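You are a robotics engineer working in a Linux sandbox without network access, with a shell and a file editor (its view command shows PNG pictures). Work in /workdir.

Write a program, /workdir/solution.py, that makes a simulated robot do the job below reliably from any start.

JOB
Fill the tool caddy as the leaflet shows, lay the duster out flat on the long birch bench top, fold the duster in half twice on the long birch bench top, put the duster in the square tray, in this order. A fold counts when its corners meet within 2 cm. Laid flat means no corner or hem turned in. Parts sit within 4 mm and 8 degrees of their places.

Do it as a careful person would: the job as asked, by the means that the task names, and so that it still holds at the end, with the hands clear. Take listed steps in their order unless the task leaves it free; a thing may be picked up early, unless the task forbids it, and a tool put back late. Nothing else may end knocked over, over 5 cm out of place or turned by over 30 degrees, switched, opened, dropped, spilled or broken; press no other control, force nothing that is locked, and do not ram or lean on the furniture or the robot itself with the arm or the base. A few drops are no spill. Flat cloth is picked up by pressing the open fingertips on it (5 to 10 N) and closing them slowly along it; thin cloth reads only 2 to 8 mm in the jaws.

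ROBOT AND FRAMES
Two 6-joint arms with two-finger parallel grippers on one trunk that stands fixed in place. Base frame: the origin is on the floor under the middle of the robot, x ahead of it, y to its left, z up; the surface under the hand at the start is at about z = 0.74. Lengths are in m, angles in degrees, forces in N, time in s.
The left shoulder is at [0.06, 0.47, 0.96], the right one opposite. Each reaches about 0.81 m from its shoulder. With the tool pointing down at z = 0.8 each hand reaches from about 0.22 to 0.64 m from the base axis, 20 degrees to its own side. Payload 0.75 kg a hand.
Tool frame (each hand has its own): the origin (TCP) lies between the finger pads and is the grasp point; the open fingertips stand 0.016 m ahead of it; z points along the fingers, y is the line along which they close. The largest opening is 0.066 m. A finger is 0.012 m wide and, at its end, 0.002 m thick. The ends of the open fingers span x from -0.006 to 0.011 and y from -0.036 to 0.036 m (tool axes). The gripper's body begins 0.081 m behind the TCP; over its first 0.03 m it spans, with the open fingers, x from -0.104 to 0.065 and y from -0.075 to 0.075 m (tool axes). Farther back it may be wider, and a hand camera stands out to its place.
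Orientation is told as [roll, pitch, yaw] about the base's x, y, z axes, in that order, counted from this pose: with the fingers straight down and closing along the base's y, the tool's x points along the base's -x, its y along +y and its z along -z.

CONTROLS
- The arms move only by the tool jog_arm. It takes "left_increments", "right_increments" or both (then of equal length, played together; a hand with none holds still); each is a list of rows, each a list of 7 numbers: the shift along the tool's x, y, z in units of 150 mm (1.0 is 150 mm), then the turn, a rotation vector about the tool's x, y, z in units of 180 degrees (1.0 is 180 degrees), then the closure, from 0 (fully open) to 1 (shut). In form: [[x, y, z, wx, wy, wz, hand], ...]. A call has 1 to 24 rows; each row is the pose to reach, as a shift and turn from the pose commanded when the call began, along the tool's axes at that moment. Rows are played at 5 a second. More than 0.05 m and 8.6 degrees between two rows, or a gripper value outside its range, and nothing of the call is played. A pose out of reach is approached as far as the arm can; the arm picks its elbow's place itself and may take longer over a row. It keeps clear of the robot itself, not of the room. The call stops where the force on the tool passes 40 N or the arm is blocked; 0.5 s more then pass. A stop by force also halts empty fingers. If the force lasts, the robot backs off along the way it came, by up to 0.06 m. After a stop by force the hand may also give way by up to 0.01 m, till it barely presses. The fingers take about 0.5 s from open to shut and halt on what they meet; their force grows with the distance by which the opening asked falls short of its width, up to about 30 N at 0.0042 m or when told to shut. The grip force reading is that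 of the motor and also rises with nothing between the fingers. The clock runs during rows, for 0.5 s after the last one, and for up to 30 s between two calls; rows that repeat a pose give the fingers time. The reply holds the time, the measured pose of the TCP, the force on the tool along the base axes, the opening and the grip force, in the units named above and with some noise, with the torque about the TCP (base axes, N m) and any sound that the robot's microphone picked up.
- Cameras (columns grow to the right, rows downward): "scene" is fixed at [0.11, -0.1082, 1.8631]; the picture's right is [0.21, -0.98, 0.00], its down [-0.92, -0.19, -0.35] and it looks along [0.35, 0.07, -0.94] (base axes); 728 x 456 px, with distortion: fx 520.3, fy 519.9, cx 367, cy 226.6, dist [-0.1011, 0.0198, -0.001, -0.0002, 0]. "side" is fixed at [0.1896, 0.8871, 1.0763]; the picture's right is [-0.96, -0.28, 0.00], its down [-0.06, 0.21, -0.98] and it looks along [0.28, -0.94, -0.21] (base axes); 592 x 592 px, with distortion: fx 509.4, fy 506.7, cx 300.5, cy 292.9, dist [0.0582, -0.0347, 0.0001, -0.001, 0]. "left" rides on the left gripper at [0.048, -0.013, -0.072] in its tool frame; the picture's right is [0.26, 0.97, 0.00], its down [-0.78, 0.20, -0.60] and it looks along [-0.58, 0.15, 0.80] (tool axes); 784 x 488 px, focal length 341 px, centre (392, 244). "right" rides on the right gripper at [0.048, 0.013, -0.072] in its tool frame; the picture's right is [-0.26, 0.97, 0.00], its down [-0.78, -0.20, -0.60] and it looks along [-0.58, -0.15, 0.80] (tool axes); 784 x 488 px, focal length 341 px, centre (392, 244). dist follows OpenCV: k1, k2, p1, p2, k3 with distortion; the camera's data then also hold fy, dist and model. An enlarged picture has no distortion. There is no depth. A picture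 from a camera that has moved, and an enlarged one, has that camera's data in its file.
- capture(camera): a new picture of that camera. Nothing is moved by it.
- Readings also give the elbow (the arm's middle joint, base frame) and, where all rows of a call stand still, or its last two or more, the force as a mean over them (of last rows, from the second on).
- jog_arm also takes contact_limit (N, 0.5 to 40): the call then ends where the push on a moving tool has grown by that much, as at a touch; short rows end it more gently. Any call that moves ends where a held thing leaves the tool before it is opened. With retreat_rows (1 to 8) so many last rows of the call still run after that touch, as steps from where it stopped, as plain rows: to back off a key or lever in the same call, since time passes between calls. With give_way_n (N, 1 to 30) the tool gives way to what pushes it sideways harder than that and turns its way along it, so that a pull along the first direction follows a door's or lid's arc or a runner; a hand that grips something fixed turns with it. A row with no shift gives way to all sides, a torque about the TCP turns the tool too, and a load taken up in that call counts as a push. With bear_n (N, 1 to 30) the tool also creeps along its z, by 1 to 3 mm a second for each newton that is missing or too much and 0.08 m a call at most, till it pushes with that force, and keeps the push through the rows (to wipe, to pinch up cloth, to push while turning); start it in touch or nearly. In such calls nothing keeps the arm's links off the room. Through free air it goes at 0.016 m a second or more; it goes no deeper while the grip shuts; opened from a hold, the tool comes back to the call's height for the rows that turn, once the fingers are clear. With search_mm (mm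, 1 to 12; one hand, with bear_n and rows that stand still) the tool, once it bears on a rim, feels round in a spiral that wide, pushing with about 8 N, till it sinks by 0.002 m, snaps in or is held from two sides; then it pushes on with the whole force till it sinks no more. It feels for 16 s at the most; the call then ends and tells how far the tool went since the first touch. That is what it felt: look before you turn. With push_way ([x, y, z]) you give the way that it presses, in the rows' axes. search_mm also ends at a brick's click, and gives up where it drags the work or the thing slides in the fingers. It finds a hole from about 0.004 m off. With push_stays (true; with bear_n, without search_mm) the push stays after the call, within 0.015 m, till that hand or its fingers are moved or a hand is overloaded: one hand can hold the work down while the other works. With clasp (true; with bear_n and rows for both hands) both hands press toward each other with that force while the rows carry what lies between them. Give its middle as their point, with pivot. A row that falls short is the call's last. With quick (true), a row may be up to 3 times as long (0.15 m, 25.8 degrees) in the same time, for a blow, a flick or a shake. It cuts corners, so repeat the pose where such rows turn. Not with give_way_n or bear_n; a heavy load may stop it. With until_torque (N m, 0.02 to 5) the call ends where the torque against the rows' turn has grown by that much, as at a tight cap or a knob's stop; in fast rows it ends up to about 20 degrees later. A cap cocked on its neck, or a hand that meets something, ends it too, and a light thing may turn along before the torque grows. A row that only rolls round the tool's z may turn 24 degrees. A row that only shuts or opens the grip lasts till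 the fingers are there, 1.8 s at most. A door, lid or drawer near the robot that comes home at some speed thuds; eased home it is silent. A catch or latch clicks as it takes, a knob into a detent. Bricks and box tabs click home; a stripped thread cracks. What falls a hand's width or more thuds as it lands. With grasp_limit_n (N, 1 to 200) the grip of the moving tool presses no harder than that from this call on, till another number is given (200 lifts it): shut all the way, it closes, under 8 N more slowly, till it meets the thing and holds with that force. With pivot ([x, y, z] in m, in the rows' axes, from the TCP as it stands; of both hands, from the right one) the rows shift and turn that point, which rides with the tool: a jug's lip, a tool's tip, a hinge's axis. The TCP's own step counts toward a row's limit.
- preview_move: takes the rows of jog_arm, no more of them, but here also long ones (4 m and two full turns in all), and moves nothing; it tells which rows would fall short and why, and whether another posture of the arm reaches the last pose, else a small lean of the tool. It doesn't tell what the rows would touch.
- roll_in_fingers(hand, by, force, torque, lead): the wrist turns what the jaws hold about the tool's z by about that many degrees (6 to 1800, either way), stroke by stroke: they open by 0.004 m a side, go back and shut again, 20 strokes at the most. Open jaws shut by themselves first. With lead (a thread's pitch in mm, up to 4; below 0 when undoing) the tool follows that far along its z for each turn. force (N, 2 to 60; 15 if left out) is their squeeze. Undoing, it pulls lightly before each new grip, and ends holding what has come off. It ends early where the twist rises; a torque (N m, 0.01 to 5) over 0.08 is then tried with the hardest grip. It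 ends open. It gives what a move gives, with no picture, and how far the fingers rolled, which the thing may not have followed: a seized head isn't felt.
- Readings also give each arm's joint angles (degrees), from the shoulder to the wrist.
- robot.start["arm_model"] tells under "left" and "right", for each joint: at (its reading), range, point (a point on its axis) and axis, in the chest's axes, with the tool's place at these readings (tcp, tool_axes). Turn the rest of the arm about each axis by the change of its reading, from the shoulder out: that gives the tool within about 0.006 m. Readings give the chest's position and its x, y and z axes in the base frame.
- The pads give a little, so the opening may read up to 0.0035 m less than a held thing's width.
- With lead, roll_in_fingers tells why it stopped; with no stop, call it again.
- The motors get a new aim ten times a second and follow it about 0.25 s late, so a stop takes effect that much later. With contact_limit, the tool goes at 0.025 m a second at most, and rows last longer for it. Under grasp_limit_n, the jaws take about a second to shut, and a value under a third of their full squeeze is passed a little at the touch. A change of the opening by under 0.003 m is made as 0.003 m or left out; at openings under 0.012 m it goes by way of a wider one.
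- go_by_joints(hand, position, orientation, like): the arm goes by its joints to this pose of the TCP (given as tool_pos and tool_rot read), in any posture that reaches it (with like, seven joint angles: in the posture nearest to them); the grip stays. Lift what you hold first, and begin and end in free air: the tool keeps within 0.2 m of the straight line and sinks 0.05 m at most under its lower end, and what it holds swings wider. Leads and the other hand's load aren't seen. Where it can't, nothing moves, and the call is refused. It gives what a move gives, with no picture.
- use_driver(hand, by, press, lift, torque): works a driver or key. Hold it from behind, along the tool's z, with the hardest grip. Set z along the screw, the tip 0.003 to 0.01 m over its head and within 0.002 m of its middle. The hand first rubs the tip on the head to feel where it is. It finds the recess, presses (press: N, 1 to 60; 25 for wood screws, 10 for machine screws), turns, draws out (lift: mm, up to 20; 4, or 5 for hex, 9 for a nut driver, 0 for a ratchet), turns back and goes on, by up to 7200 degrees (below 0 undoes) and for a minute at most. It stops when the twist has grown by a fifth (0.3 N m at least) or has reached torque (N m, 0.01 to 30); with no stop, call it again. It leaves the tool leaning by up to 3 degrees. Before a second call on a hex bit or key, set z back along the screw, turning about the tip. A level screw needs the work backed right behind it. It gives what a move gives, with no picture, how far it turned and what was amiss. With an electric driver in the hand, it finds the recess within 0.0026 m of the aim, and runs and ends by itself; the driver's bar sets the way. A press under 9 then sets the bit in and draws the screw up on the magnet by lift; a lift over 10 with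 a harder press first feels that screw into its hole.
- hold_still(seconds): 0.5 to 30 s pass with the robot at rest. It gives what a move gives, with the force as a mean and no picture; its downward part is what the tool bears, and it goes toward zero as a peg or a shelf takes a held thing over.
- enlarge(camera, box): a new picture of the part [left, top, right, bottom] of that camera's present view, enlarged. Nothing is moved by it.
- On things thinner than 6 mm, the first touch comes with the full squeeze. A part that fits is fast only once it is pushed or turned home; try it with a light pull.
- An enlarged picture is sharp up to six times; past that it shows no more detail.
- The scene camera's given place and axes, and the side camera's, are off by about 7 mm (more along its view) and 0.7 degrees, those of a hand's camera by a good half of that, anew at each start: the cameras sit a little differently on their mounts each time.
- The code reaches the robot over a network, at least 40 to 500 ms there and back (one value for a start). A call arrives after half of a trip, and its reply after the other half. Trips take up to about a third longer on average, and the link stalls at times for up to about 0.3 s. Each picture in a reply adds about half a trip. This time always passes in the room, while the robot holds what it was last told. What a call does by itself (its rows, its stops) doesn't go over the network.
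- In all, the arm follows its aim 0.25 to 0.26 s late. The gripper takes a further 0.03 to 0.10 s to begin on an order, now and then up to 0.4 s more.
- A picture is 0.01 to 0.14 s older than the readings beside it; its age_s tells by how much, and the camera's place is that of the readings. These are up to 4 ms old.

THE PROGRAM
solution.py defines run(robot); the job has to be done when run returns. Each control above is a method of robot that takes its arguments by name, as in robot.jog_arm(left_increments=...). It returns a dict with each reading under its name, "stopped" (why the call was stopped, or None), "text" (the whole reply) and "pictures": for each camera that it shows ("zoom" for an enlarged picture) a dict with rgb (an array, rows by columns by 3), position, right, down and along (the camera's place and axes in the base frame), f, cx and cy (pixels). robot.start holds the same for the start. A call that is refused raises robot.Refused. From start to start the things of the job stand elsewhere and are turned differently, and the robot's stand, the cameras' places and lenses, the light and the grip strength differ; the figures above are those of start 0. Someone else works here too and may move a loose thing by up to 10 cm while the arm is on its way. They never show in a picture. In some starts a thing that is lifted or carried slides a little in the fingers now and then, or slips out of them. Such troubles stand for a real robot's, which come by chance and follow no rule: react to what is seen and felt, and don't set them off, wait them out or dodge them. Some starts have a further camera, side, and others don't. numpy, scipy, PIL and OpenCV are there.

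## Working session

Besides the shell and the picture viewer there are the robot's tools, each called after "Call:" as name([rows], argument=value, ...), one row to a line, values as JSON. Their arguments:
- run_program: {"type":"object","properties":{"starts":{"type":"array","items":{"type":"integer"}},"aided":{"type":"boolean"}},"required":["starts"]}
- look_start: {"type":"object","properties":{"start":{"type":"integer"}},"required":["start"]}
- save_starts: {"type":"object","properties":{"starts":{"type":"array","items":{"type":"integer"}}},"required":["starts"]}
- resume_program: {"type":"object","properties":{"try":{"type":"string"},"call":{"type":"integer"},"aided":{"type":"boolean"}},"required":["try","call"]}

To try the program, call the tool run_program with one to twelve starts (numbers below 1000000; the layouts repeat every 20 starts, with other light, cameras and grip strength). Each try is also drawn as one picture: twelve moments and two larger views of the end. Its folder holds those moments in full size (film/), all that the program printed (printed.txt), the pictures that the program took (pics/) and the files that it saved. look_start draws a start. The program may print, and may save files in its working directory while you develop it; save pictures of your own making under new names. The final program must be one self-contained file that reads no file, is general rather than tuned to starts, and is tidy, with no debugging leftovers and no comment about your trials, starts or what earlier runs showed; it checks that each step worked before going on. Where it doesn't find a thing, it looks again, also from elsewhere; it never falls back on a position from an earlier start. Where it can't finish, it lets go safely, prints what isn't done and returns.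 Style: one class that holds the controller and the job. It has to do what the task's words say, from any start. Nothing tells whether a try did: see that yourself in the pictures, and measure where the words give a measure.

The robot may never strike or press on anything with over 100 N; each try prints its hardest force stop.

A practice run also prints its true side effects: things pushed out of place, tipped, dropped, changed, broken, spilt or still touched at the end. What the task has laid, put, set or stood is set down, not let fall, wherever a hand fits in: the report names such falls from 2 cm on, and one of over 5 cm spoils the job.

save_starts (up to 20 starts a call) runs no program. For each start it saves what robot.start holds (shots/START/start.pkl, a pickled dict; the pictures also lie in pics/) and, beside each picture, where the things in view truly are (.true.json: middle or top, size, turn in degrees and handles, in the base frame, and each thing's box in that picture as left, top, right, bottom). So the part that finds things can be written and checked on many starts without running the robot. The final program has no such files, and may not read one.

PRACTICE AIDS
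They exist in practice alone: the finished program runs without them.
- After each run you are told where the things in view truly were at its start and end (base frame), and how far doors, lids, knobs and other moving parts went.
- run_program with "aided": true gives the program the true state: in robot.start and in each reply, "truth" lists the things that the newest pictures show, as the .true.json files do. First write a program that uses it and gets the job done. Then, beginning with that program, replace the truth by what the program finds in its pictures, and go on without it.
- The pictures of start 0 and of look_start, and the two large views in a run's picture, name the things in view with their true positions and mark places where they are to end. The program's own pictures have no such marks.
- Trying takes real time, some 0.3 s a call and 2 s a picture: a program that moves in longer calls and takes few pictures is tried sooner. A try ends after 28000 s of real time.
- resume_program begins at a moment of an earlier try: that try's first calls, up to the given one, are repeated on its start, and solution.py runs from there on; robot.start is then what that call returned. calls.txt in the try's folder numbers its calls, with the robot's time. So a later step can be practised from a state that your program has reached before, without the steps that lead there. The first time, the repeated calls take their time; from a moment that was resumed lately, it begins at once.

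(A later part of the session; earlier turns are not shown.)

```bash
cd /workdir && cat parts/20_camera.py parts/30_parts.py
```

```text
    # ---- Cameras and calibration ----

    def view(self, camera, picture):
        """A picture together with the calibrated pose of its camera."""
        left, _, right = np.linalg.svd(np.c_[picture["right"], picture["down"], picture["along"]])
        view = Record(camera=camera, rgb=picture["rgb"], shades=shades(picture["rgb"]) - self.casts[camera],
                      blurred={},
                      given=frame(picture["position"], left @ right), bend=picture.get("dist"),
                      focal=np.array([picture["f"], picture.get("fy", picture["f"])]),
                      centre=np.array([picture["cx"], picture["cy"]]),
                      joints=self.read_joints(camera) if camera in HANDS else None)
        if camera in HANDS:
            view.on_tool = np.linalg.inv(self.forward(camera, view.joints)) @ view.given
        view.pose = self.camera_pose(view)
        return view

    def camera_pose(self, view):
        mount = nudge(self.mounts[view.camera])
        if view.camera in HANDS:
            tool = self.forward(view.camera, view.joints + self.offsets[view.camera])
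            return tool @ view.on_tool @ mount
        given = (self.scene or view).given
        return given @ mount @ np.linalg.inv(given) @ view.given

    def look(self, hand):
        return self.view(hand, self.call("capture", camera=hand)["pictures"][hand])

    def look_down(self, low, high):
        """An enlarged scene picture of the bench between two corners."""
        corners = [(x, y, z) for x in (low[0], high[0]) for y in (low[1], high[1])
                   for z in (BENCH, BENCH + 0.09)]
        size = self.scene.rgb.shape[1::-1]
        pixels = np.clip(project(self.scene, corners, self.camera_pose(self.scene)), 0, size)
        box = np.r_[pixels.min(0), pixels.max(0)].astype(int).tolist()
        return self.view("scene", self.call("enlarge", camera="scene", box=box)["pictures"]["zoom"])

    def search_caddy(self, view, low, high, yaws, leeway):
        """Seek the pattern of rings and dark holes on the level of the caddy's top.

        Tells how well it matches, the caddy's pose, and where each ring was seen.
        """
        cell = 0.0015
        grid = ground(low, high, CADDY_TOP, cell)
        plan = sample(view.shades, project(view, grid))
        plan = np.where(np.isnan(plan), np.float32([*WOOD, 5.0]), plan)
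        dark = cv2.filter2D(plan[..., 2], -1, annulus(0.020, 0.024, cell) - annulus(0, 0.009, cell))
        marks = {name: 0.15 * np.clip(dark, 0, 0.8) for name in HOLES}
        for name, (radius, tint) in RINGS.items():
            tinted = plan[..., :2] @ np.float32(np.array(tint) / np.dot(tint, tint))
            ridge = annulus(radius - 0.0015, radius + 0.0015, cell)
            sides = (annulus(radius + 0.004, radius + 0.007, cell), annulus(0, radius - 0.004, cell))
            marks[name] = marks[name] + np.minimum(*[cv2.filter2D(tinted, -1, ridge - side)
                                                     for side in sides]).clip(0, 0.3)
        width = 2 * round(leeway / cell) + 1
        spread = {name: cv2.dilate(mark, np.ones((width, width))) + 0.1 * mark
                  for name, mark in marks.items()}
        best = (-1.0, None)
        for yaw in yaws:
            steps = {name: np.round(turn([0, 0, yaw])[:2, :2] @ hole / cell).astype(int)
                     for name, hole in HOLES.items()}
            total = sum(np.roll(spread[name], -step, (0, 1)) for name, step in steps.items())
            if total.max() > best[0]:
                middle = np.unravel_index(total.argmax(), total.shape)
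                best = (total.max(), frame(grid[middle], turn([0, 0, yaw])))
        seen = {}
        for name in RINGS:
            near = length(grid - self.hole(name, best[1])) < 1.5 * leeway + 0.002
            if near.any() and marks[name][near].max() > 0.15:
                seen[name] = grid[near][marks[name][near].argmax()]
        return best[0], best[1], seen

    def hole(self, name, caddy=None):
        return carry(self.caddy if caddy is None else caddy, (*HOLES[name], 0))

    def fit_rings(self, view, rough=None, doubt=(0.03, 0.1)):
        """Where the caddy's rings say that the camera is; None if too little of them shows."""
        spokes = np.tile(circle(36), (len(RINGS), 1)) @ self.caddy[:3, :3].T
        points = np.concatenate([self.hole(name) + radius * spokes[:36]
                                 for name, (radius, _) in RINGS.items()])
        tints = np.repeat([tint for _, tint in RINGS.values()], 36, 0)
        rows = np.arange(len(points))
        change = np.zeros(6)
        if rough:
            middles = np.array([self.hole(name) for name in rough])
            pixels = project(view, list(rough.values()))
            change = least_squares(lambda six: np.r_[
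                (project(view, middles, view.pose @ nudge(six)) - pixels).ravel(),
                six[:3] / 0.008, six[3:] / 0.05], change, loss="soft_l1", f_scale=2).x
        for span in (0.005, 0.004, 0.003, 0.003):
            pose = view.pose @ nudge(change)
            radii = np.r_[np.linspace(-span, span, 25), span + 0.0005, span + 0.001]
            pixels = project(view, points[:, None] + radii[:, None] * spokes[:, None], pose)
            colours = sample(view.shades, pixels)[..., :2]
            wood = colours[:, 24:].mean(1)
            colours = np.nan_to_num(colours[:, :25] - wood[:, None])
            share = (colours * tints[:, None]).sum(-1) / (tints ** 2).sum(-1)[:, None]
            peak = share.max(1)
            ridge = np.clip(share - 0.5 * peak[:, None], 0, None)
            stray = length(colours[rows, share.argmax(1)] - peak[:, None] * tints)
            good = ((peak > 0.25) & (stray < 0.35 * peak + 0.05) & (ridge[:, 0] + ridge[:, -1] == 0)
                    & (length(wood - WOOD) < 0.33) & (length(np.ptp(pixels, axis=1)) > 3))
            if good.sum() < (24 if doubt[0] > 0.01 else 9):
                return None
            found = (ridge[good, :, None] * pixels[good, :25]).sum(1) / ridge[good].sum(1)[:, None]
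            along = (project(view, points + 0.001 * np.cross(UP, spokes), pose)
                     - project(view, points, pose))[good]
            across = unit(along[:, ::-1] * [-1, 1])
            fit = least_squares(lambda six: np.r_[
                ((project(view, points[good], view.pose @ nudge(six)) - found) * across).sum(1),
                0.3 * six / np.repeat(doubt, 3)], change, loss="soft_l1", f_scale=0.3)
            change = fit.x
        if np.median(np.abs(fit.fun)) > 0.6:
            return None
        return Record(view=view, rings=good.reshape(len(RINGS), -1).sum(1),
                      pose=np.linalg.inv(self.caddy) @ view.pose @ nudge(change),
                      spread=0.09 * np.linalg.inv(fit.jac.T @ fit.jac))

    def adjust(self):
        """Fit joint offsets, camera mounts and the caddy's place to all sightings of its rings."""
        play = np.diag(np.repeat([0.0007, 0.002], 3) ** 2)
        weights = [np.linalg.cholesky(np.linalg.inv(
            seen.spread + play * (1 if seen.view.camera in HANDS else 0.01))).T
            for seen in self.sightings]
        doubt = np.r_[np.tile(DEGREE * np.array([1.2, 1.2, 1.2, 3, 3, 3]), 2),
                      np.tile(np.repeat([0.003, 0.005], 3), 2),
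                      [0.006, 0.006, 0.01, 0.01, 0.01, 0.01], [1, 1, 1]]

        def misses(values):
            self.offsets = dict(zip(HANDS, values[:12].reshape(2, 6)))
            self.mounts = dict(zip(HANDS + ("scene",), values[12:30].reshape(3, 6)))
            self.caddy = frame(at_height(values[30:], CADDY_TOP), turn(values[32] * UP))
            return np.concatenate([values / doubt] + [
                weight @ difference(self.caddy @ seen.pose, self.camera_pose(seen.view))
                for seen, weight in zip(self.sightings, weights)])

        values = np.concatenate([*self.offsets.values(), *self.mounts.values(),
                                 self.caddy[:2, 3], [heading(self.caddy[:, 0])]])
        fit = least_squares(misses, values, loss="soft_l1", f_scale=2, x_scale=np.minimum(doubt, 0.02),
                            ftol=1e-4)
        return misses(fit.x)[len(doubt):].reshape(-1, 6)

    def find_caddy(self):
        """Find the caddy in the scene camera's picture, and tell what was seen of its rings."""
        low, high = (0.2, -0.6), (0.72, 0.6)
        for _ in range(3):
            view = self.look_down(low, high)
            _, caddy, _ = self.search_caddy(view, low, high, np.arange(0, 360, 4) * DEGREE, 0.002)
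            near = caddy[:2, 3] - 0.12, caddy[:2, 3] + 0.12
            view = self.look_down(*near)
            _, self.caddy, rough = self.search_caddy(
                view, *near, heading(caddy[:, 0]) + np.arange(-6, 7) * DEGREE, 0.002)
            seen = self.fit_rings(view, rough)
            if seen and (seen.rings > 8).sum() >= 3:
                return seen
        raise RuntimeError("the caddy was not found")

    def balance(self, view):
        """Take the colour cast out of a camera's pictures, going by the grey board."""
        points = carry(self.board, ground(-0.45 * BOARD, 0.45 * BOARD, 0, 0.005))
        colours = sample(view.shades, project(view, points)).reshape(-1, 3)
        grey = colours[(length(colours[:, :2] - GREY) < 0.2) & (colours[:, 2] > 4.5), :2]
        if len(grey) > 100:
            self.casts[view.camera][:2] += np.median(grey, 0) - GREY

    def find_rectangle(self, view, low, high, size, height, yaws):
        """The pose of a grey or bluish rectangle on the wooden bench; None if there is none."""
        cell = 0.0025
        grid = ground(low, high, height, cell)
        colours = sample(view.shades, project(view, grid))
        bluish = colours[..., 1] - colours[..., 0]
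        bluish = np.nan_to_num(np.clip((bluish - np.nanpercentile(bluish, 35) - 0.25) / 0.1, -1, 1))
        offsets = np.moveaxis(np.mgrid[-85:86, -85:86], 0, -1) * cell
        best = (0.9, None)
        for yaw in yaws:
            out = (np.abs(offsets @ turn(yaw * UP)[:2, :2]) - size[:2] / 2).max(-1)
            inner, outer = (out < 0) & (out > -0.012), (out > 0) & (out < 0.012)
            scores = cv2.filter2D(bluish, -1, np.float32(inner / inner.sum() - outer / outer.sum()),
                                  borderType=cv2.BORDER_CONSTANT)
            if scores.max() > best[0]:
                best = (scores.max(), frame(grid.reshape(-1, 3)[scores.argmax()], turn(yaw * UP)))
        return best[1]

    def find_board(self):
        low, high = self.caddy[:2, 3] - 0.33, self.caddy[:2, 3] + (0.2, 0.33)
        for _ in range(3):
            view = self.look_down(low, high)
            self.board = self.find_rectangle(view, low, high, BOARD - 0.01, BOARD_TOP,
                                             heading(self.caddy[:, 0]) + np.arange(-12, 13) * DEGREE)
            if self.board is not None:
                return self.balance(view)
        raise RuntimeError("the caddy's board was not found")

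    def find_tray(self):
        low, high = (0.15, -0.85), (0.75, self.board[1, 3] - 0.15)
        for _ in range(3):
            self.tray = self.find_rectangle(self.look_down(low, high), low, high, TRAY, BENCH + 0.02,
                                            np.arange(-45, 45, 1.5) * DEGREE)
            if self.tray is not None:
                return
        raise RuntimeError("the tray was not found")

    def viewpoint(self, hand, target, axes, distance):
        """The tool pose with these axes from which its camera sees a target above the fingers."""
        sight = unit(np.array([-0.27, -0.12 * SIDE[hand], 0.95]))
        return frame(target - axes @ (distance * sight + HAND_CAMERA), axes)

    def calibration_poses(self, hand, count):
        """Poses that see the caddy steeply from within reach and differ as much as they can."""
        middle = self.caddy[:3, 3]
        poses = [self.viewpoint(hand, middle, pointing(*DEGREE * np.array(angles)), distance)
                 for *angles, distance in product(SIDE[hand] * np.arange(-40, 121, 20),
                                                  range(-9, 45, 6), (-18, 0, 18), (0.21, 0.25, 0.3))]
        poses = [pose for pose in poses if pose[2, 3] > 0.895 and self.slack(hand, pose) > 0.03
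                 and carry(pose, (-0.12, 0, -0.11))[0] < middle[0] + 0.16]
        slants = np.arccos([unit(carry(pose, HAND_CAMERA) - middle)[2] for pose in poses])
        poses = [pose for pose, slant in zip(poses, slants)
                 if slant < max(40 * DEGREE, slants.min() + 14 * DEGREE)]
        joints = np.array([self.inverse(hand, pose) for pose in poses]) * [2, 2, 1, 2, 2, 0.7]
        chosen = [length(joints - joints.mean(0)).argmin()]
        while len(chosen) < min(count, len(poses)):
            chosen.append(length(joints[:, None] - joints[chosen]).min(1).argmax())
        chosen[1:7] = sorted(chosen[1:7], key=lambda index: joints[index, 5])
        return [poses[index] for index in chosen]

    def calibrate(self, hand):
        """Learn the arm's joint offsets and its camera's mount by looking at the caddy."""
        count = 0
        for pose in self.calibration_poses(hand, 16):
            self.move({hand: self.route(hand, pose, 0.9)})
            view = self.look(hand)
            seen = self.fit_rings(view) if count > 2 else None
            if not seen:
                middle = self.caddy[:2, 3]
                yaws = heading(self.caddy[:, 0]) + np.arange(-12, 13, 2) * DEGREE
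                *_, rough = self.search_caddy(view, middle - 0.16, middle + 0.16, yaws, 0.005)
                seen = self.fit_rings(view, rough) if len(rough) >= 3 else None
            if seen and (seen.rings > 8).sum() >= 3:
                self.sightings.append(seen)
                self.adjust()
                count += 1
                if count == 1:
                    self.balance(view)
            if count == 7:
                break
        if count < 3:
            raise RuntimeError(f"the {hand} hand's camera did not see the caddy")

    # ---- Seeing the parts ----

    def match(self, view, name, poses, blur):
        """For each pose, how well the part's silhouette and colour changes lie on edges of a picture."""
        if blur not in view.blurred:
            view.blurred[blur] = cv2.GaussianBlur(view.shades, (0, 0), 0.7 * blur)
        shape = self.shapes[name]
        eyes = np.einsum("ki,kij->kj", view.pose[:3, 3] - poses[:, :3, 3], poses[:, :3, :3])
        front = eyes @ shape.normals.T > (shape.middles * shape.normals).sum(1)
        which, border = np.nonzero(front[:, shape.own] & np.where(front[:, shape.beyond], shape.differ,
                                                                 shape.convex))
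        points = shape.ends[border] @ poses[which, :3, :3].transpose(0, 2, 1) + poses[which, None, :3, 3]
        sunk = points[:, 0, 2] < self.floor(poses[:, :3, 3])[which] - 0.004
        ends = project(view, points)
        along = ends[:, 1] - ends[:, 0]
        inward = unit(along[:, ::-1] * [1, -1])
        inner, outer, deep, beyond = (
            sample(image, ends.mean(1) + way * inward) for image, way in (
                (view.blurred[blur], blur), (view.blurred[blur], -blur),
                (view.shades, blur + 2), (view.shades, -blur - 2)))
        contrast = np.nan_to_num(length((inner - outer) * [1, 1, 0.6]))
        materials = shape.materials[border]
        fits = (0.15 + 0.85 * likeness(deep, materials)) * (1 - 0.6 * likeness(beyond, materials))
        aslant = np.minimum(length(unit(eyes)[:, :2]) / 0.45, 1) ** 2
        weights = length(along) * np.where(shape.differ[border], aslant[which] + 0.01, 1) * ~sunk
        return (np.bincount(which, weights * fits * contrast / (contrast + 0.15), len(poses))
                / (np.bincount(which, weights, len(poses)) + 1e-6))

    def refine(self, view, name, pose, pivot, doubt, rounds):
        """Improve a part's pose by a random search within six doubts, told in the frame `pivot`."""
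        scale = view.focal[0] / length(view.pose[:3, 3] - pose[:3, 3])
        inside = np.linalg.inv(pivot) @ pose
        best, spread = np.zeros(6), np.eye(6)
        for left in range(rounds - 1, -1, -1):
            blur = int(np.clip(scale * max(doubt[:3]) * (left / rounds) ** 2, 1, 10))
            trials = self.chance.multivariate_normal(best, spread, 64)
            poses = pivot @ np.array([nudge(trial * doubt) for trial in trials]) @ inside
            scores = self.match(view, name, poses, blur) - 0.002 * length(trials) ** 2
            steps = trials[np.argsort(-scores)[:10]] - best
            best, spread = best + steps.mean(0), 0.3 * spread + 0.07 * steps.T @ steps
        pose = pivot @ nudge(best * doubt) @ inside
        return Record(pose=pose, score=self.match(view, name, pose[None], 2)[0])

    def refine_resting(self, view, name, pose, shift, rounds=9):
        """Improve the pose of a part that can only slide and turn on what it rests on."""
        angle = 0.09 if name == "dropper" or pose[2, 2] < 0.7 else 0.0
        return self.refine(view, name, pose, frame(carry(pose, 0.03 * UP)),
                           np.array([shift, shift, 0.0003, 0, 0, angle]), rounds)

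    def locate(self, view, name, low, high, lying):
        """The best place for a standing or a lying part between two corners of a picture."""
        shape, dropper = self.shapes[name], name == "dropper"
        mark, material = (0.04, "teal") if name == "punch" else (0.06, name.split()[0])
        spots = ground(low, high, 0, 0.003).reshape(-1, 3)
        spots[:, 2] = self.floor(spots) + (shape.radius if lying else mark)
        fits = likeness(sample(view.shades, project(view, spots)), MATERIALS["white" if dropper else material])
        spots = spots[np.argsort(-fits)[:np.clip((fits > 0.4).sum(), 5, 2500)]]
        poses = np.array([frame(spot - mark * axes[:, 2], axes) for axes in [
            turn(yaw * DEGREE * UP) @ turn([0, -np.pi / 2 * lying, 0])
            for yaw in (range(0, 360, 15) if lying else range(0, 90, 15) if dropper else [0])]
            for spot in spots])
        blur = int(np.clip(0.0025 * view.focal[0] / length(view.pose[:3, 3] - spots[0]), 2, 10))
        scores = np.concatenate([self.match(view, name, poses[first:first + 1000], blur)
                                 for first in range(0, len(poses), 1000)])
        found = []
        for _ in range(3):
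            pose = poses[scores.argmax()]
            found.append(self.refine_resting(view, name, pose, 0.002))
            scores[length(poses[:, :3, 3] - pose[:3, 3]) < 0.015] = 0
        return max(found, key=lambda seen: seen.score)

    def seat(self, name):
        return frame(self.hole(name) - HOLE_DEPTH * UP, self.caddy[:3, :3])

    def seated(self, name):
        return name in self.parts and length(self.parts[name][:3, 3] - self.seat(name)[:3, 3]) < 0.006

    def find_part(self, view, name, low, high):
        """The part's pose: where it was last seen if it is still there, else wherever it shows best."""
        found = []
        if name in self.parts:
            pose = self.seat(name) if self.seated(name) else self.parts[name]
            found.append(self.refine_resting(view, name, pose, 0.002))
            found[0].score += 0.12
        if not found or found[0].score < 0.5:
            found += [self.locate(view, name, low, high, lying) for lying in (False, True)]
        best = max(found, key=lambda seen: seen.score)
        return best.pose if best.score > 0.27 else None

    def survey(self):
        """Find the parts and the duster in the scene camera's picture, looking farther for lost ones."""
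        self.park(*HANDS)
        lost = list(PARTS)
        for reach in ((0.19, 0.25), (0.25, 0.45), (0.3, 0.8)):
            low, high = self.board[:2, 3] - reach, self.board[:2, 3] + reach
            view = self.look_down(low, high)
            for name in list(lost):
                pose = self.find_part(view, name, low, high)
                if pose is not None:
                    self.parts[name] = pose
                    lost.remove(name)
            if not lost:
                break
        self.parts = {name: pose for name, pose in self.parts.items() if name not in lost}
```

```bash
cd /workdir && cat parts/40_caddy.py; cat cl.py fl.py w.py grid.py
```

```text
    # ---- Filling the caddy ----

    def floor(self, points):
        """The height of the caddy, the board or the bench under points."""
        return np.select([(np.abs(carry(np.linalg.inv(pose), points)[..., :2]) < size[:2] / 2).all(-1)
                          for pose, size in ((self.caddy, CADDY), (self.board, BOARD + 0.01))],
                         [CADDY_TOP, BOARD_TOP], BENCH)

    def gripper(self, width):
        """Points on the outside of the gripper, in the tool's frame."""
        fingers = [(x, side * (width / 2 + out), FINGERTIP - back)
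                   for back in np.linspace(0, 0.07, 9) for side in (-1, 1)
                   for x in np.linspace(-0.004 - 0.35 * back, 0.007 + 0.3 * back, 3)
                   for out in (0, 0.001 + 0.36 * back)]
        rail = product((-0.024, 0.034), np.linspace(-0.08, 0.08, 9), (-0.068, -0.1))
        camera = product((0.04, 0.07), (-0.027, 0, 0.027), (-0.066, -0.098))
        motor = product((-0.12, -0.09, -0.06), (-0.025, 0, 0.025), (-0.09, -0.14))
        wrist = [0.055 * spoke - back * UP for spoke in circle(8) for back in (0.15, 0.24)]
        return np.array([*fingers, *rail, *camera, *motor, *wrist])

    def clearance(self, points, name=None):
        """How far sets of points stay from all that stands on the bench but the named part."""
        caddy, board, tray = (carry(np.linalg.inv(pose), points) for pose in (self.caddy, self.board, self.tray))
        heights = points[..., 2]
        gaps = [np.maximum((np.abs(caddy[..., :2]) - CADDY[:2] / 2).max(-1), heights - CADDY_TOP + 0.003),
                np.maximum((np.abs(board[..., :2]) - BOARD[:2] / 2).max(-1), heights - BOARD_TOP + 0.003),
                np.maximum(np.abs(np.abs(tray[..., :2]).max(-1) - 0.111) - 0.005, heights - BENCH - TRAY[2]),
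                heights - BENCH + 0.012, 0.165 - caddy[..., 0],
                np.maximum(points[..., 0] - STAND[0], heights - STAND[1])]
        for other, pose in self.parts.items():
            for height, radius, material in PARTS[other] * (other != name):
                middle = carry(pose, height * UP)
                gaps.append(np.maximum(
                    length(points[..., :2] - middle[:2]) - radius * (1.3 if material == "cream" else 1),
                    points[..., 2] - middle[2] - radius * length(pose[2, :2])))
        return np.min(gaps, axis=(0, -1))

    def best_stance(self, hand, name, poses, width):
        """Of some tool poses, the one that is most easily reached from above, and its cost."""
        easy = [(min(self.slack(hand, pose, shifted(pose, 0.07 * UP)), 0.25), pose) for pose in poses]
        easy = [(slack, pose) for slack, pose in easy if slack > 0.0]
        if not easy:
            return np.inf, None
        points = self.gripper(width)
        room = self.clearance(np.array([carry(pose, points) for _, pose in easy]), name)
        costs = [np.inf if gap < 0.001 else 4 * max(0.0, 1 - gap / 0.014) ** 2 + 2 * (1 - slack / 0.25) ** 2
                 + 0.1 * self.inverse(hand, pose)[5] ** 2 for gap, (slack, pose) in zip(room, easy)]
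        return min(costs), easy[np.argmin(costs)][1]

    def plan_transfer(self, name, goals, leans):
        """The best hand and grip for taking a part from where it is to one of some poses."""
        part, radius = self.parts[name], self.shapes[name].radius
        spins = [spin(angle * DEGREE) for angle in range(0, 360, 90 if name == "dropper" else 15)]
        lying = part[2, 2] < 0.7
        plans = []
        for hand, lean in product(HANDS, np.array(leans) * DEGREE):
            grip = frame(GRIP_HEIGHT * UP, pointing(0, lean))
            if lying:
                spare = radius - 0.005 - FINGERTIP * abs(np.sin(lean))
                grip = shifted(grip, [np.sign(lean) * min(0, spare), 0, -0.004])
            starts = [part @ turned @ grip for turned in ([spin(0), spin(np.pi)] if lying else spins)]
            cost, start = self.best_stance(hand, name, starts, 2 * radius + 0.016)
            if cost < np.inf:
                ends = [goal @ turned @ grip for goal in goals for turned in spins]
                more, end = self.best_stance(hand, name, ends, 2 * radius + 0.012)
                if end is not None:
                    plans.append(Record(cost=cost + more + 5 * (abs(lean) - 0.17) ** 2, hand=hand, name=name,
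                                        start=start, goal=end @ np.linalg.inv(start) @ part,
                                        width=2 * radius))
        return min((plan for plan in plans if plan.cost < np.inf), key=lambda plan: plan.cost, default=None)

    def free_spots(self, name):
        """Places on the board where a part can be stood clear of the others."""
        spots = carry(self.board, ground((-0.125, -0.1), (0.02, 0.101), 0, 0.04).reshape(-1, 3))
        room = self.clearance((spots + 0.012 * UP)[:, None], name)
        return [frame(spot) for spot in spots[room > 0.0175]]

    def holds(self, plan):
        return abs(self.opening(plan.hand) + 0.001 - plan.width) < 0.004

    def pick(self, plan):
        """Look at the part from just above, and take it if it is still as planned."""
        hand, name, part = plan.hand, plan.name, self.parts[plan.name]
        self.closure[hand] = 1 - (plan.width + 0.016) / FULL_OPENING
        over = shifted(plan.start, UP * (0.035 + (self.shapes[name].height - GRIP_HEIGHT) * part[2, 2]))
        if self.travel({hand: self.eased(hand, over)}, 0.9):
            return False
        seen = self.refine_resting(self.look(hand), name, part, 0.004, 14)
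        self.say('hover', name, round(seen.score, 2), difference(part, seen.pose) * 1000)
        if seen.score < 0.3 or length(seen.pose[:3, 3] - part[:3, 3]) > 0.012:
            return False
        start = seen.pose @ np.linalg.inv(part) @ plan.start
        self.move({hand: [shifted(start, UP * (self.pose(hand)[2, 3] - start[2, 3] - 0.01)),
                          shifted(start, 0.02 * UP)]}, stride=0.012)
        if self.lower(hand, np.zeros(3), start[:3, 3], 0.0012, 0.004) > 0.008:
            return False
        plan.held = np.linalg.inv(self.pose(hand)) @ seen.pose
        plan.held[1, 3] -= carry(plan.held, GRIP_HEIGHT * UP)[1]
        self.set_opening([hand], 0, 3, grasp_limit_n=22)
        return self.holds(plan)

    def see_held(self, plan):
        """Measure how the part sits in the fingers; gives the picture, or None if it is not seen there."""
        view, tool = self.look(plan.hand), self.pose(plan.hand)
        doubt = np.array([0.002, 0.0008, 0.002, 0.015, 0.05, 0.015])
        seen = self.refine(view, plan.name, tool @ plan.held, tool, doubt, 24)
        held = np.linalg.inv(tool) @ seen.pose
        self.say('held', plan.name, round(seen.score, 2), difference(plan.held, held) * 1000)
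        if seen.score < 0.2:
            return None
        plan.held = held
        return view

    def tool_for(self, plan, height):
        """The tool pose that holds the part upright, so high over its goal."""
        return shifted(plan.goal, height * UP) @ np.linalg.inv(plan.held)

    def insert(self, plan):
        """Bring the held part over its hole, aim by the hand's camera, and lower it to the bottom."""
        hand, name = plan.hand, plan.name
        self.move({hand: self.route(hand, self.tool_for(plan, HOLE_DEPTH + 0.025), 0.9)}, stride=0.025)
        for _ in range(6):
            self.move({hand: self.tool_for(plan, HOLE_DEPTH + 0.012)}, stride=0.008)
            view = self.holds(plan) and self.see_held(plan)
            if not view:
                return False
            rings = self.fit_rings(view, doubt=(0.002, 0.004))
            seat = self.seat(name)[:3, 3]
            if rings:
                seat = carry(view.pose @ np.linalg.inv(self.caddy @ rings.pose), seat)
            self.say('rings', rings and rings.rings, (seat - self.seat(name)[:3, 3]) * 1000)
            plan.goal = frame(seat, plan.goal[:3, :3])
            miss = difference(plan.goal, self.pose(hand) @ plan.held)
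            self.check('over', plan)
            if length(miss[:2]) > 0.006 or length(miss[3:]) > 2.5 * DEGREE:
                continue
            left = self.lower(hand, plan.held[:3, 3], seat, 0.0006, HOLE_DEPTH)
            self.check(f'lowered {left * 1000:.1f}', plan)
            if left < 0.008:
                return True
            self.move({hand: shifted(self.pose(hand), UP * (HOLE_DEPTH + 0.008 - left))}, stride=0.008)
        return False

    def release(self, plan):
        self.set_opening([plan.hand], plan.width + 0.012, 3)
        self.move({plan.hand: self.eased(plan.hand, shifted(self.pose(plan.hand), 0.065 * UP))}, stride=0.015)

    def stand(self, plan):
        """Stand the held part upright at the plan's goal."""
        hand = plan.hand
        self.move({hand: self.route(hand, self.tool_for(plan, 0.025), 0.9)}, stride=0.025)
        if self.holds(plan):
            self.check('stand', plan)
            self.lower(hand, plan.held[:3, 3], plan.goal[:3, 3] - 0.003 * UP, 0.003)
            self.check('stood', plan)

    def fit_part(self, name):
        """One attempt to put a part in its hole, or else to stand it where it can be taken better."""
        plan = None
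        if self.parts[name][2, 2] > 0.7:
            plan = self.plan_transfer(name, [self.seat(name)], range(0, 33, 4))
        direct = plan is not None
        plan = plan or self.plan_transfer(name, self.free_spots(name), [-65, -55, -45, 0, 20, 45, 55, 65])
        self.say('plan', name, direct, plan and (plan.hand, round(plan.cost, 1)))
        if plan is None:
            return
        if self.pick(plan):
            if not direct:
                self.stand(plan)
            elif not self.insert(plan) and self.holds(plan):
                plan.goal = self.parts[name]
                self.stand(plan)
            self.parts[name] = plan.goal
        self.release(plan)

    def fill_caddy(self):
        attempts = dict.fromkeys(PARTS, 0)
        while True:
            self.survey()
            due = [name for name in PARTS if name in self.parts and not self.seated(name)
                   and attempts[name] < 7]
            if not due:
                return
            attempts[due[0]] += 1
            self.fit_part(due[0])
import sys,glob,re
for d in sorted(glob.glob(f'/workdir/runs/{sys.argv[1]}_*'),key=lambda d:int(d.split('start')[1])):
    o=d.split('start')[1]+':'
    for l in open(d+'/out.txt'):
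        w=l.split('] ',1)[-1].split()
        if not w: continue
        if w[0]=='see': o+=f" |{w[3] if len(w)>3 else w[1]}|"
        elif w[0]=='pinch': o+=f" {w[1][0].upper()}{w[3]}:{w[4]}/{w[-1]}"
        elif w[0]=='STOP': o+=' LEFT' if 'left the tool' in l else ' FORCE' if 'force' in l else ' STOP'
        elif w[0].isupper() and w[0]!='MARK': o+=' '+w[0][:2]+'('+','.join(x[0] if x in('True','False') else x for x in w[1:])+')'
        elif 'Error' in l or 'Refused' in l: o+=' '+l[:200]
    print(o)
# fl.py first last: fold logs of runs
import sys,glob,re
for n in range(int(sys.argv[1]),int(sys.argv[-1])+1):
  for d in sorted(glob.glob(f'/workdir/runs/{n:03d}_*')):
    print('==',d.split('/')[-1])
    for l in open(d+'/out.txt'):
        t=l.split('] ',1)[-1].rstrip()
        if t.startswith(('MEET','pinch','hem','fold1','VAR')) or 'Error' in t or 'Refused' in t or 'force' in t or 'False' in t: print(' ',t.replace(', ',',')[:170])
import sys,pickle,glob
for pat in sys.argv[1:]:
  for d in sorted(glob.glob(f'/workdir/runs/{pat}')):
    log,_,_=pickle.load(open(d+'/log.pkl','rb')); o=[]; last=None
    for c,kw,r in log:
        if 'right_gripper_width' in r:
            g=kw.get('right_increments',[[0]])[-1][-1]; w=r['right_gripper_width']*1000
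            if g==1: o.append(f"{w:.1f}/{r['right_finger_force']:.0f}")
            elif o and o[-1]!='|' and 'right_increments' in kw: o.append('|')
    print(d.split('/')[-1],*o)
import sys,glob,cv2,numpy as np,os
# grid.py run scale [pattern] [starts,comma] [first:last]: one row per start, its sNNN pictures
run,sc=sys.argv[1],float(sys.argv[2]); pat=sys.argv[3] if len(sys.argv)>3 else 'see'
ds=sorted(glob.glob(f'/workdir/runs/{run}_*'),key=lambda d:int(d.split('start')[1]))
if len(sys.argv)>4 and sys.argv[4]: ds=[d for d in ds if d.split('start')[1] in sys.argv[4].split(',')]
sl=slice(*[int(x) if x else None for x in sys.argv[5].split(':')]) if len(sys.argv)>5 else slice(None)
rows=[]
for d in ds:
    ims=[]
    for f in sorted(glob.glob(f'{d}/s[0-9]*{pat}*.png'),key=lambda f:int(f.split('/s')[-1].split('_')[0]))[sl]:
        im=cv2.resize(cv2.imread(f),None,fx=sc,fy=sc,interpolation=cv2.INTER_AREA); cv2.putText(im,d.split('start')[1]+' '+f.split('/')[-1][1:-4].replace('_see',''),(3,13),0,.45,(0,0,0),1,cv2.LINE_AA); ims.append(im)
    if ims: rows.append(ims)
if max(map(len,rows))<=3 and len(rows)>2: rows=[[r[i] for r in rows if i<len(r)] for i in range(max(map(len,rows)))]
h=max(i.shape[0] for r in rows for i in r); w=max(i.shape[1] for r in rows for i in r)
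M=np.zeros((len(rows)*h,max(map(len,rows))*w,3),np.uint8)
for a,r in enumerate(rows):
    for b,i in enumerate(r): M[a*h:a*h+i.shape[0],b*w:b*w+i.shape[1]]=i
if os.path.exists('/workdir/v/a.png'): os.remove('/workdir/v/a.png')
cv2.imwrite('/workdir/v/a.png',M); print(M.shape)
```

```bash
cd /workdir && python fl.py 45 46 && python strip.py runs/045_start0,runs/046_start13 6 300 see 2>&1 | tail -1; ls runs | tail -15; cat strip.py
```

```text
== 045_start0
  hem sides [279.7 288. ] [[12,10],[11,296],[299,286],[291,-3]]
  MEET flat open 0.97 [[10,296,1],[302,289,1],[295,-5,1],[10,10,1]]
  pinch left corner 3 40 lean 7/0 w 1.6
  pinch right corner 0 43 lean 7/15 w 1.6
  hems [6.2 7.2]
  fold1 l tip [185.  33.   9.] corner [  2. -27.   5.] r tip [181. 246.   5.] corner [ 2. 13. 24.]
  MEET raw1 10:22 32:17 open 0.5 [[213,268,7],[200,285,1],[198,-9,1],[188,2,9]]
  MEET s 10:22 32:12 open 0.51 [[213,268,7],[200,285,1],[199,-10,1],[190,-3,6]]
  MEET s 10:22 32:15 open 0.5 [[213,265,6],[200,282,1],[197,-13,1],[189,-10,13]]
  MEET s 10:19 32:15 open 0.5 [[212,265,4],[199,280,1],[197,-13,1],[189,-10,13]]
  MEET s 10:19 32:15 open 0.49 [[210,262,4],[197,277,1],[198,-13,1],[189,-10,13]]
  pinch right corner 1 41 lean 3/180 w 1.8
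  MEET pinched 10:22 32:15 open 0.47 [[199,269,26],[177,271,26],[198,-9,1],[189,-7,13]]
  hem 28
  MEET raw2 10:18 20:14 21:19 30:15 31:7 32:13 open 0.27 [[204,8,7],[190,2,15],[202,-4,1],[193,-1,10]]
  MEET s 10:17 20:15 21:20 30:16 31:9 32:12 open 0.26 [[214,17,7],[201,11,17],[211,4,1],[203,6,10]]
  MEET f2 10:15 20:13 21:14 30:17 31:5 32:12 open 0.26 [[210,20,3],[199,15,12],[206,8,1],[198,11,10]]
  pinch right corner 0 143 lean 3/0 w 6.4
  MEET held 10:13 20:12 21:12 30:17 31:5 32:13 open 0.22 [[209,18,4],[199,13,10],[206,7,1],[196,9,9]]
  MEET lifted 10:11 20:20 21:24 30:23 31:21 32:13 open 0.2 [[208,41,5],[198,44,9],[205,22,1],[196,23,10]]
  MEET end 10:14 20:24 21:34 30:26 31:30 32:15 open 0.26 [[200,366,10],[190,373,17],[200,343,5],[189,343,15]]
== 046_start1
  hem sides [283.3 277.5] [[-14,-1],[-2,278],[275,275],[269,-15]]
  MEET flat open 0.97 [[-4,278,1],[280,268,6],[270,-17,1],[-13,-4,10]]
  pinch left corner 3 24 lean 14/-15 w 2.6
  pinch right corner 0 41 lean 2/0 w 1.8
  hems [18.4 18.9]
  fold1 l tip [129.  56.  11.] corner [ -0. -20.   9.] r tip [119. 266.   7.] corner [11. 37.  4.]
  MEET raw1 10:13 32:11 open 0.5 [[130,305,6],[142,299,7],[147,15,1],[140,23,3]]
  MEET s 10:13 32:8 open 0.51 [[130,304,6],[142,298,7],[148,14,1],[143,20,2]]
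  MEET s 10:13 32:7 open 0.5 [[130,304,6],[142,298,7],[146,14,1],[140,18,2]]
  MEET s 10:14 32:7 open 0.5 [[130,305,7],[143,300,3],[146,14,1],[140,18,2]]
  MEET s 10:14 32:7 open 0.5 [[130,302,7],[143,299,2],[146,14,1],[140,18,2]]
  pinch right corner 0 53 lean 3/180 w 3.3
  MEET pinched 10:14 32:8 open 0.47 [[121,295,32],[131,298,22],[146,16,1],[140,21,2]]
  hem 28
  MEET raw2 10:16 20:20 21:20 30:18 31:19 32:7 open 0.26 [[136,20,14],[146,31,21],[149,28,1],[143,32,2]]
  MEET s 10:14 20:16 21:14 30:15 31:13 32:6 open 0.25 [[142,11,6],[150,20,14],[154,21,1],[149,24,2]]
  MEET f2 10:17 20:16 21:11 30:15 31:13 32:6 open 0.26 [[143,11,5],[157,18,11],[155,21,1],[150,24,2]]
  pinch right corner 3 148 lean 3/0 w 9.7
  MEET held 10:16 20:15 21:11 30:15 31:13 32:6 open 0.24 [[144,3,5],[157,10,11],[155,13,1],[150,16,2]]
  MEET lifted 10:24 20:15 21:15 30:15 31:14 32:6 open 0.21 [[141,29,7],[156,47,12],[152,38,1],[147,42,2]]
  MEET end 10:30 20:15 21:21 30:12 31:22 32:7 open 0.27 [[152,349,12],[174,369,16],[164,354,5],[158,357,6]]

034_start13
034_start4
035_start0
036_start0
037_start13
038_start0
039_start13
040_start13
041_start13
042_start0
043_start13
044_start0
045_start0
046_start1
047_start4
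import sys,glob,cv2,numpy as np,os
# strip.py rundir cols size [pattern]: all sNNN pictures of a run, squeezed to size
d,cols,sz=sys.argv[1],int(sys.argv[2]),int(sys.argv[3]); pats=(sys.argv[4] if len(sys.argv)>4 else '').split(',')
os.path.exists("/workdir/v/a.png") and os.remove("/workdir/v/a.png")
fs=[f for r in d.split(',') for f in sorted(glob.glob(f'/workdir/runs/{r}/s[0-9]*.png'),key=lambda f:int(f.split('/s')[-1].split('_')[0])) if any(p in f.split('/')[-1] for p in pats)]
if len(sys.argv)>5: fs=fs[slice(*[int(x) if x else None for x in sys.argv[5].split(':')])]
M=np.zeros((-(-len(fs)//cols)*sz,cols*sz,3),np.uint8)
for i,f in enumerate(fs):
    im=cv2.imread(f); k=sz/max(im.shape); im=cv2.resize(im,None,fx=k,fy=k,interpolation=cv2.INTER_AREA)[:sz,:sz].copy()
    cv2.putText(im,f.split('start')[1].replace('/s',' ')[:-4],(3,13),0,.45,(0,0,0),1,cv2.LINE_AA); M[i//cols*sz:,i%cols*sz:][:im.shape[0],:im.shape[1]]=im
cv2.imwrite('/workdir/v/a.png',M)
```

```bash
cd /workdir && python strip.py 045_start0,046_start1 6 300 see,held; grep -i "duster" runs/046_start1/*.txt | head -5 | cut -c1-900; ls runs/046_start1 | head -50
```

```text
calls.txt
end.pkl
f1.pkl
f2.pkl
film
film.png
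log.pkl
out.txt
pics
printed.txt
s207_see.png
s214_held.png
s216_held.png
s218_held.png
s224_see.png
s238_see.png
s244_held.png
s246_side_fold2.png
s250_side_fold2.png
s254_see.png
s263_see.png
s275_see.png
solution.py
```

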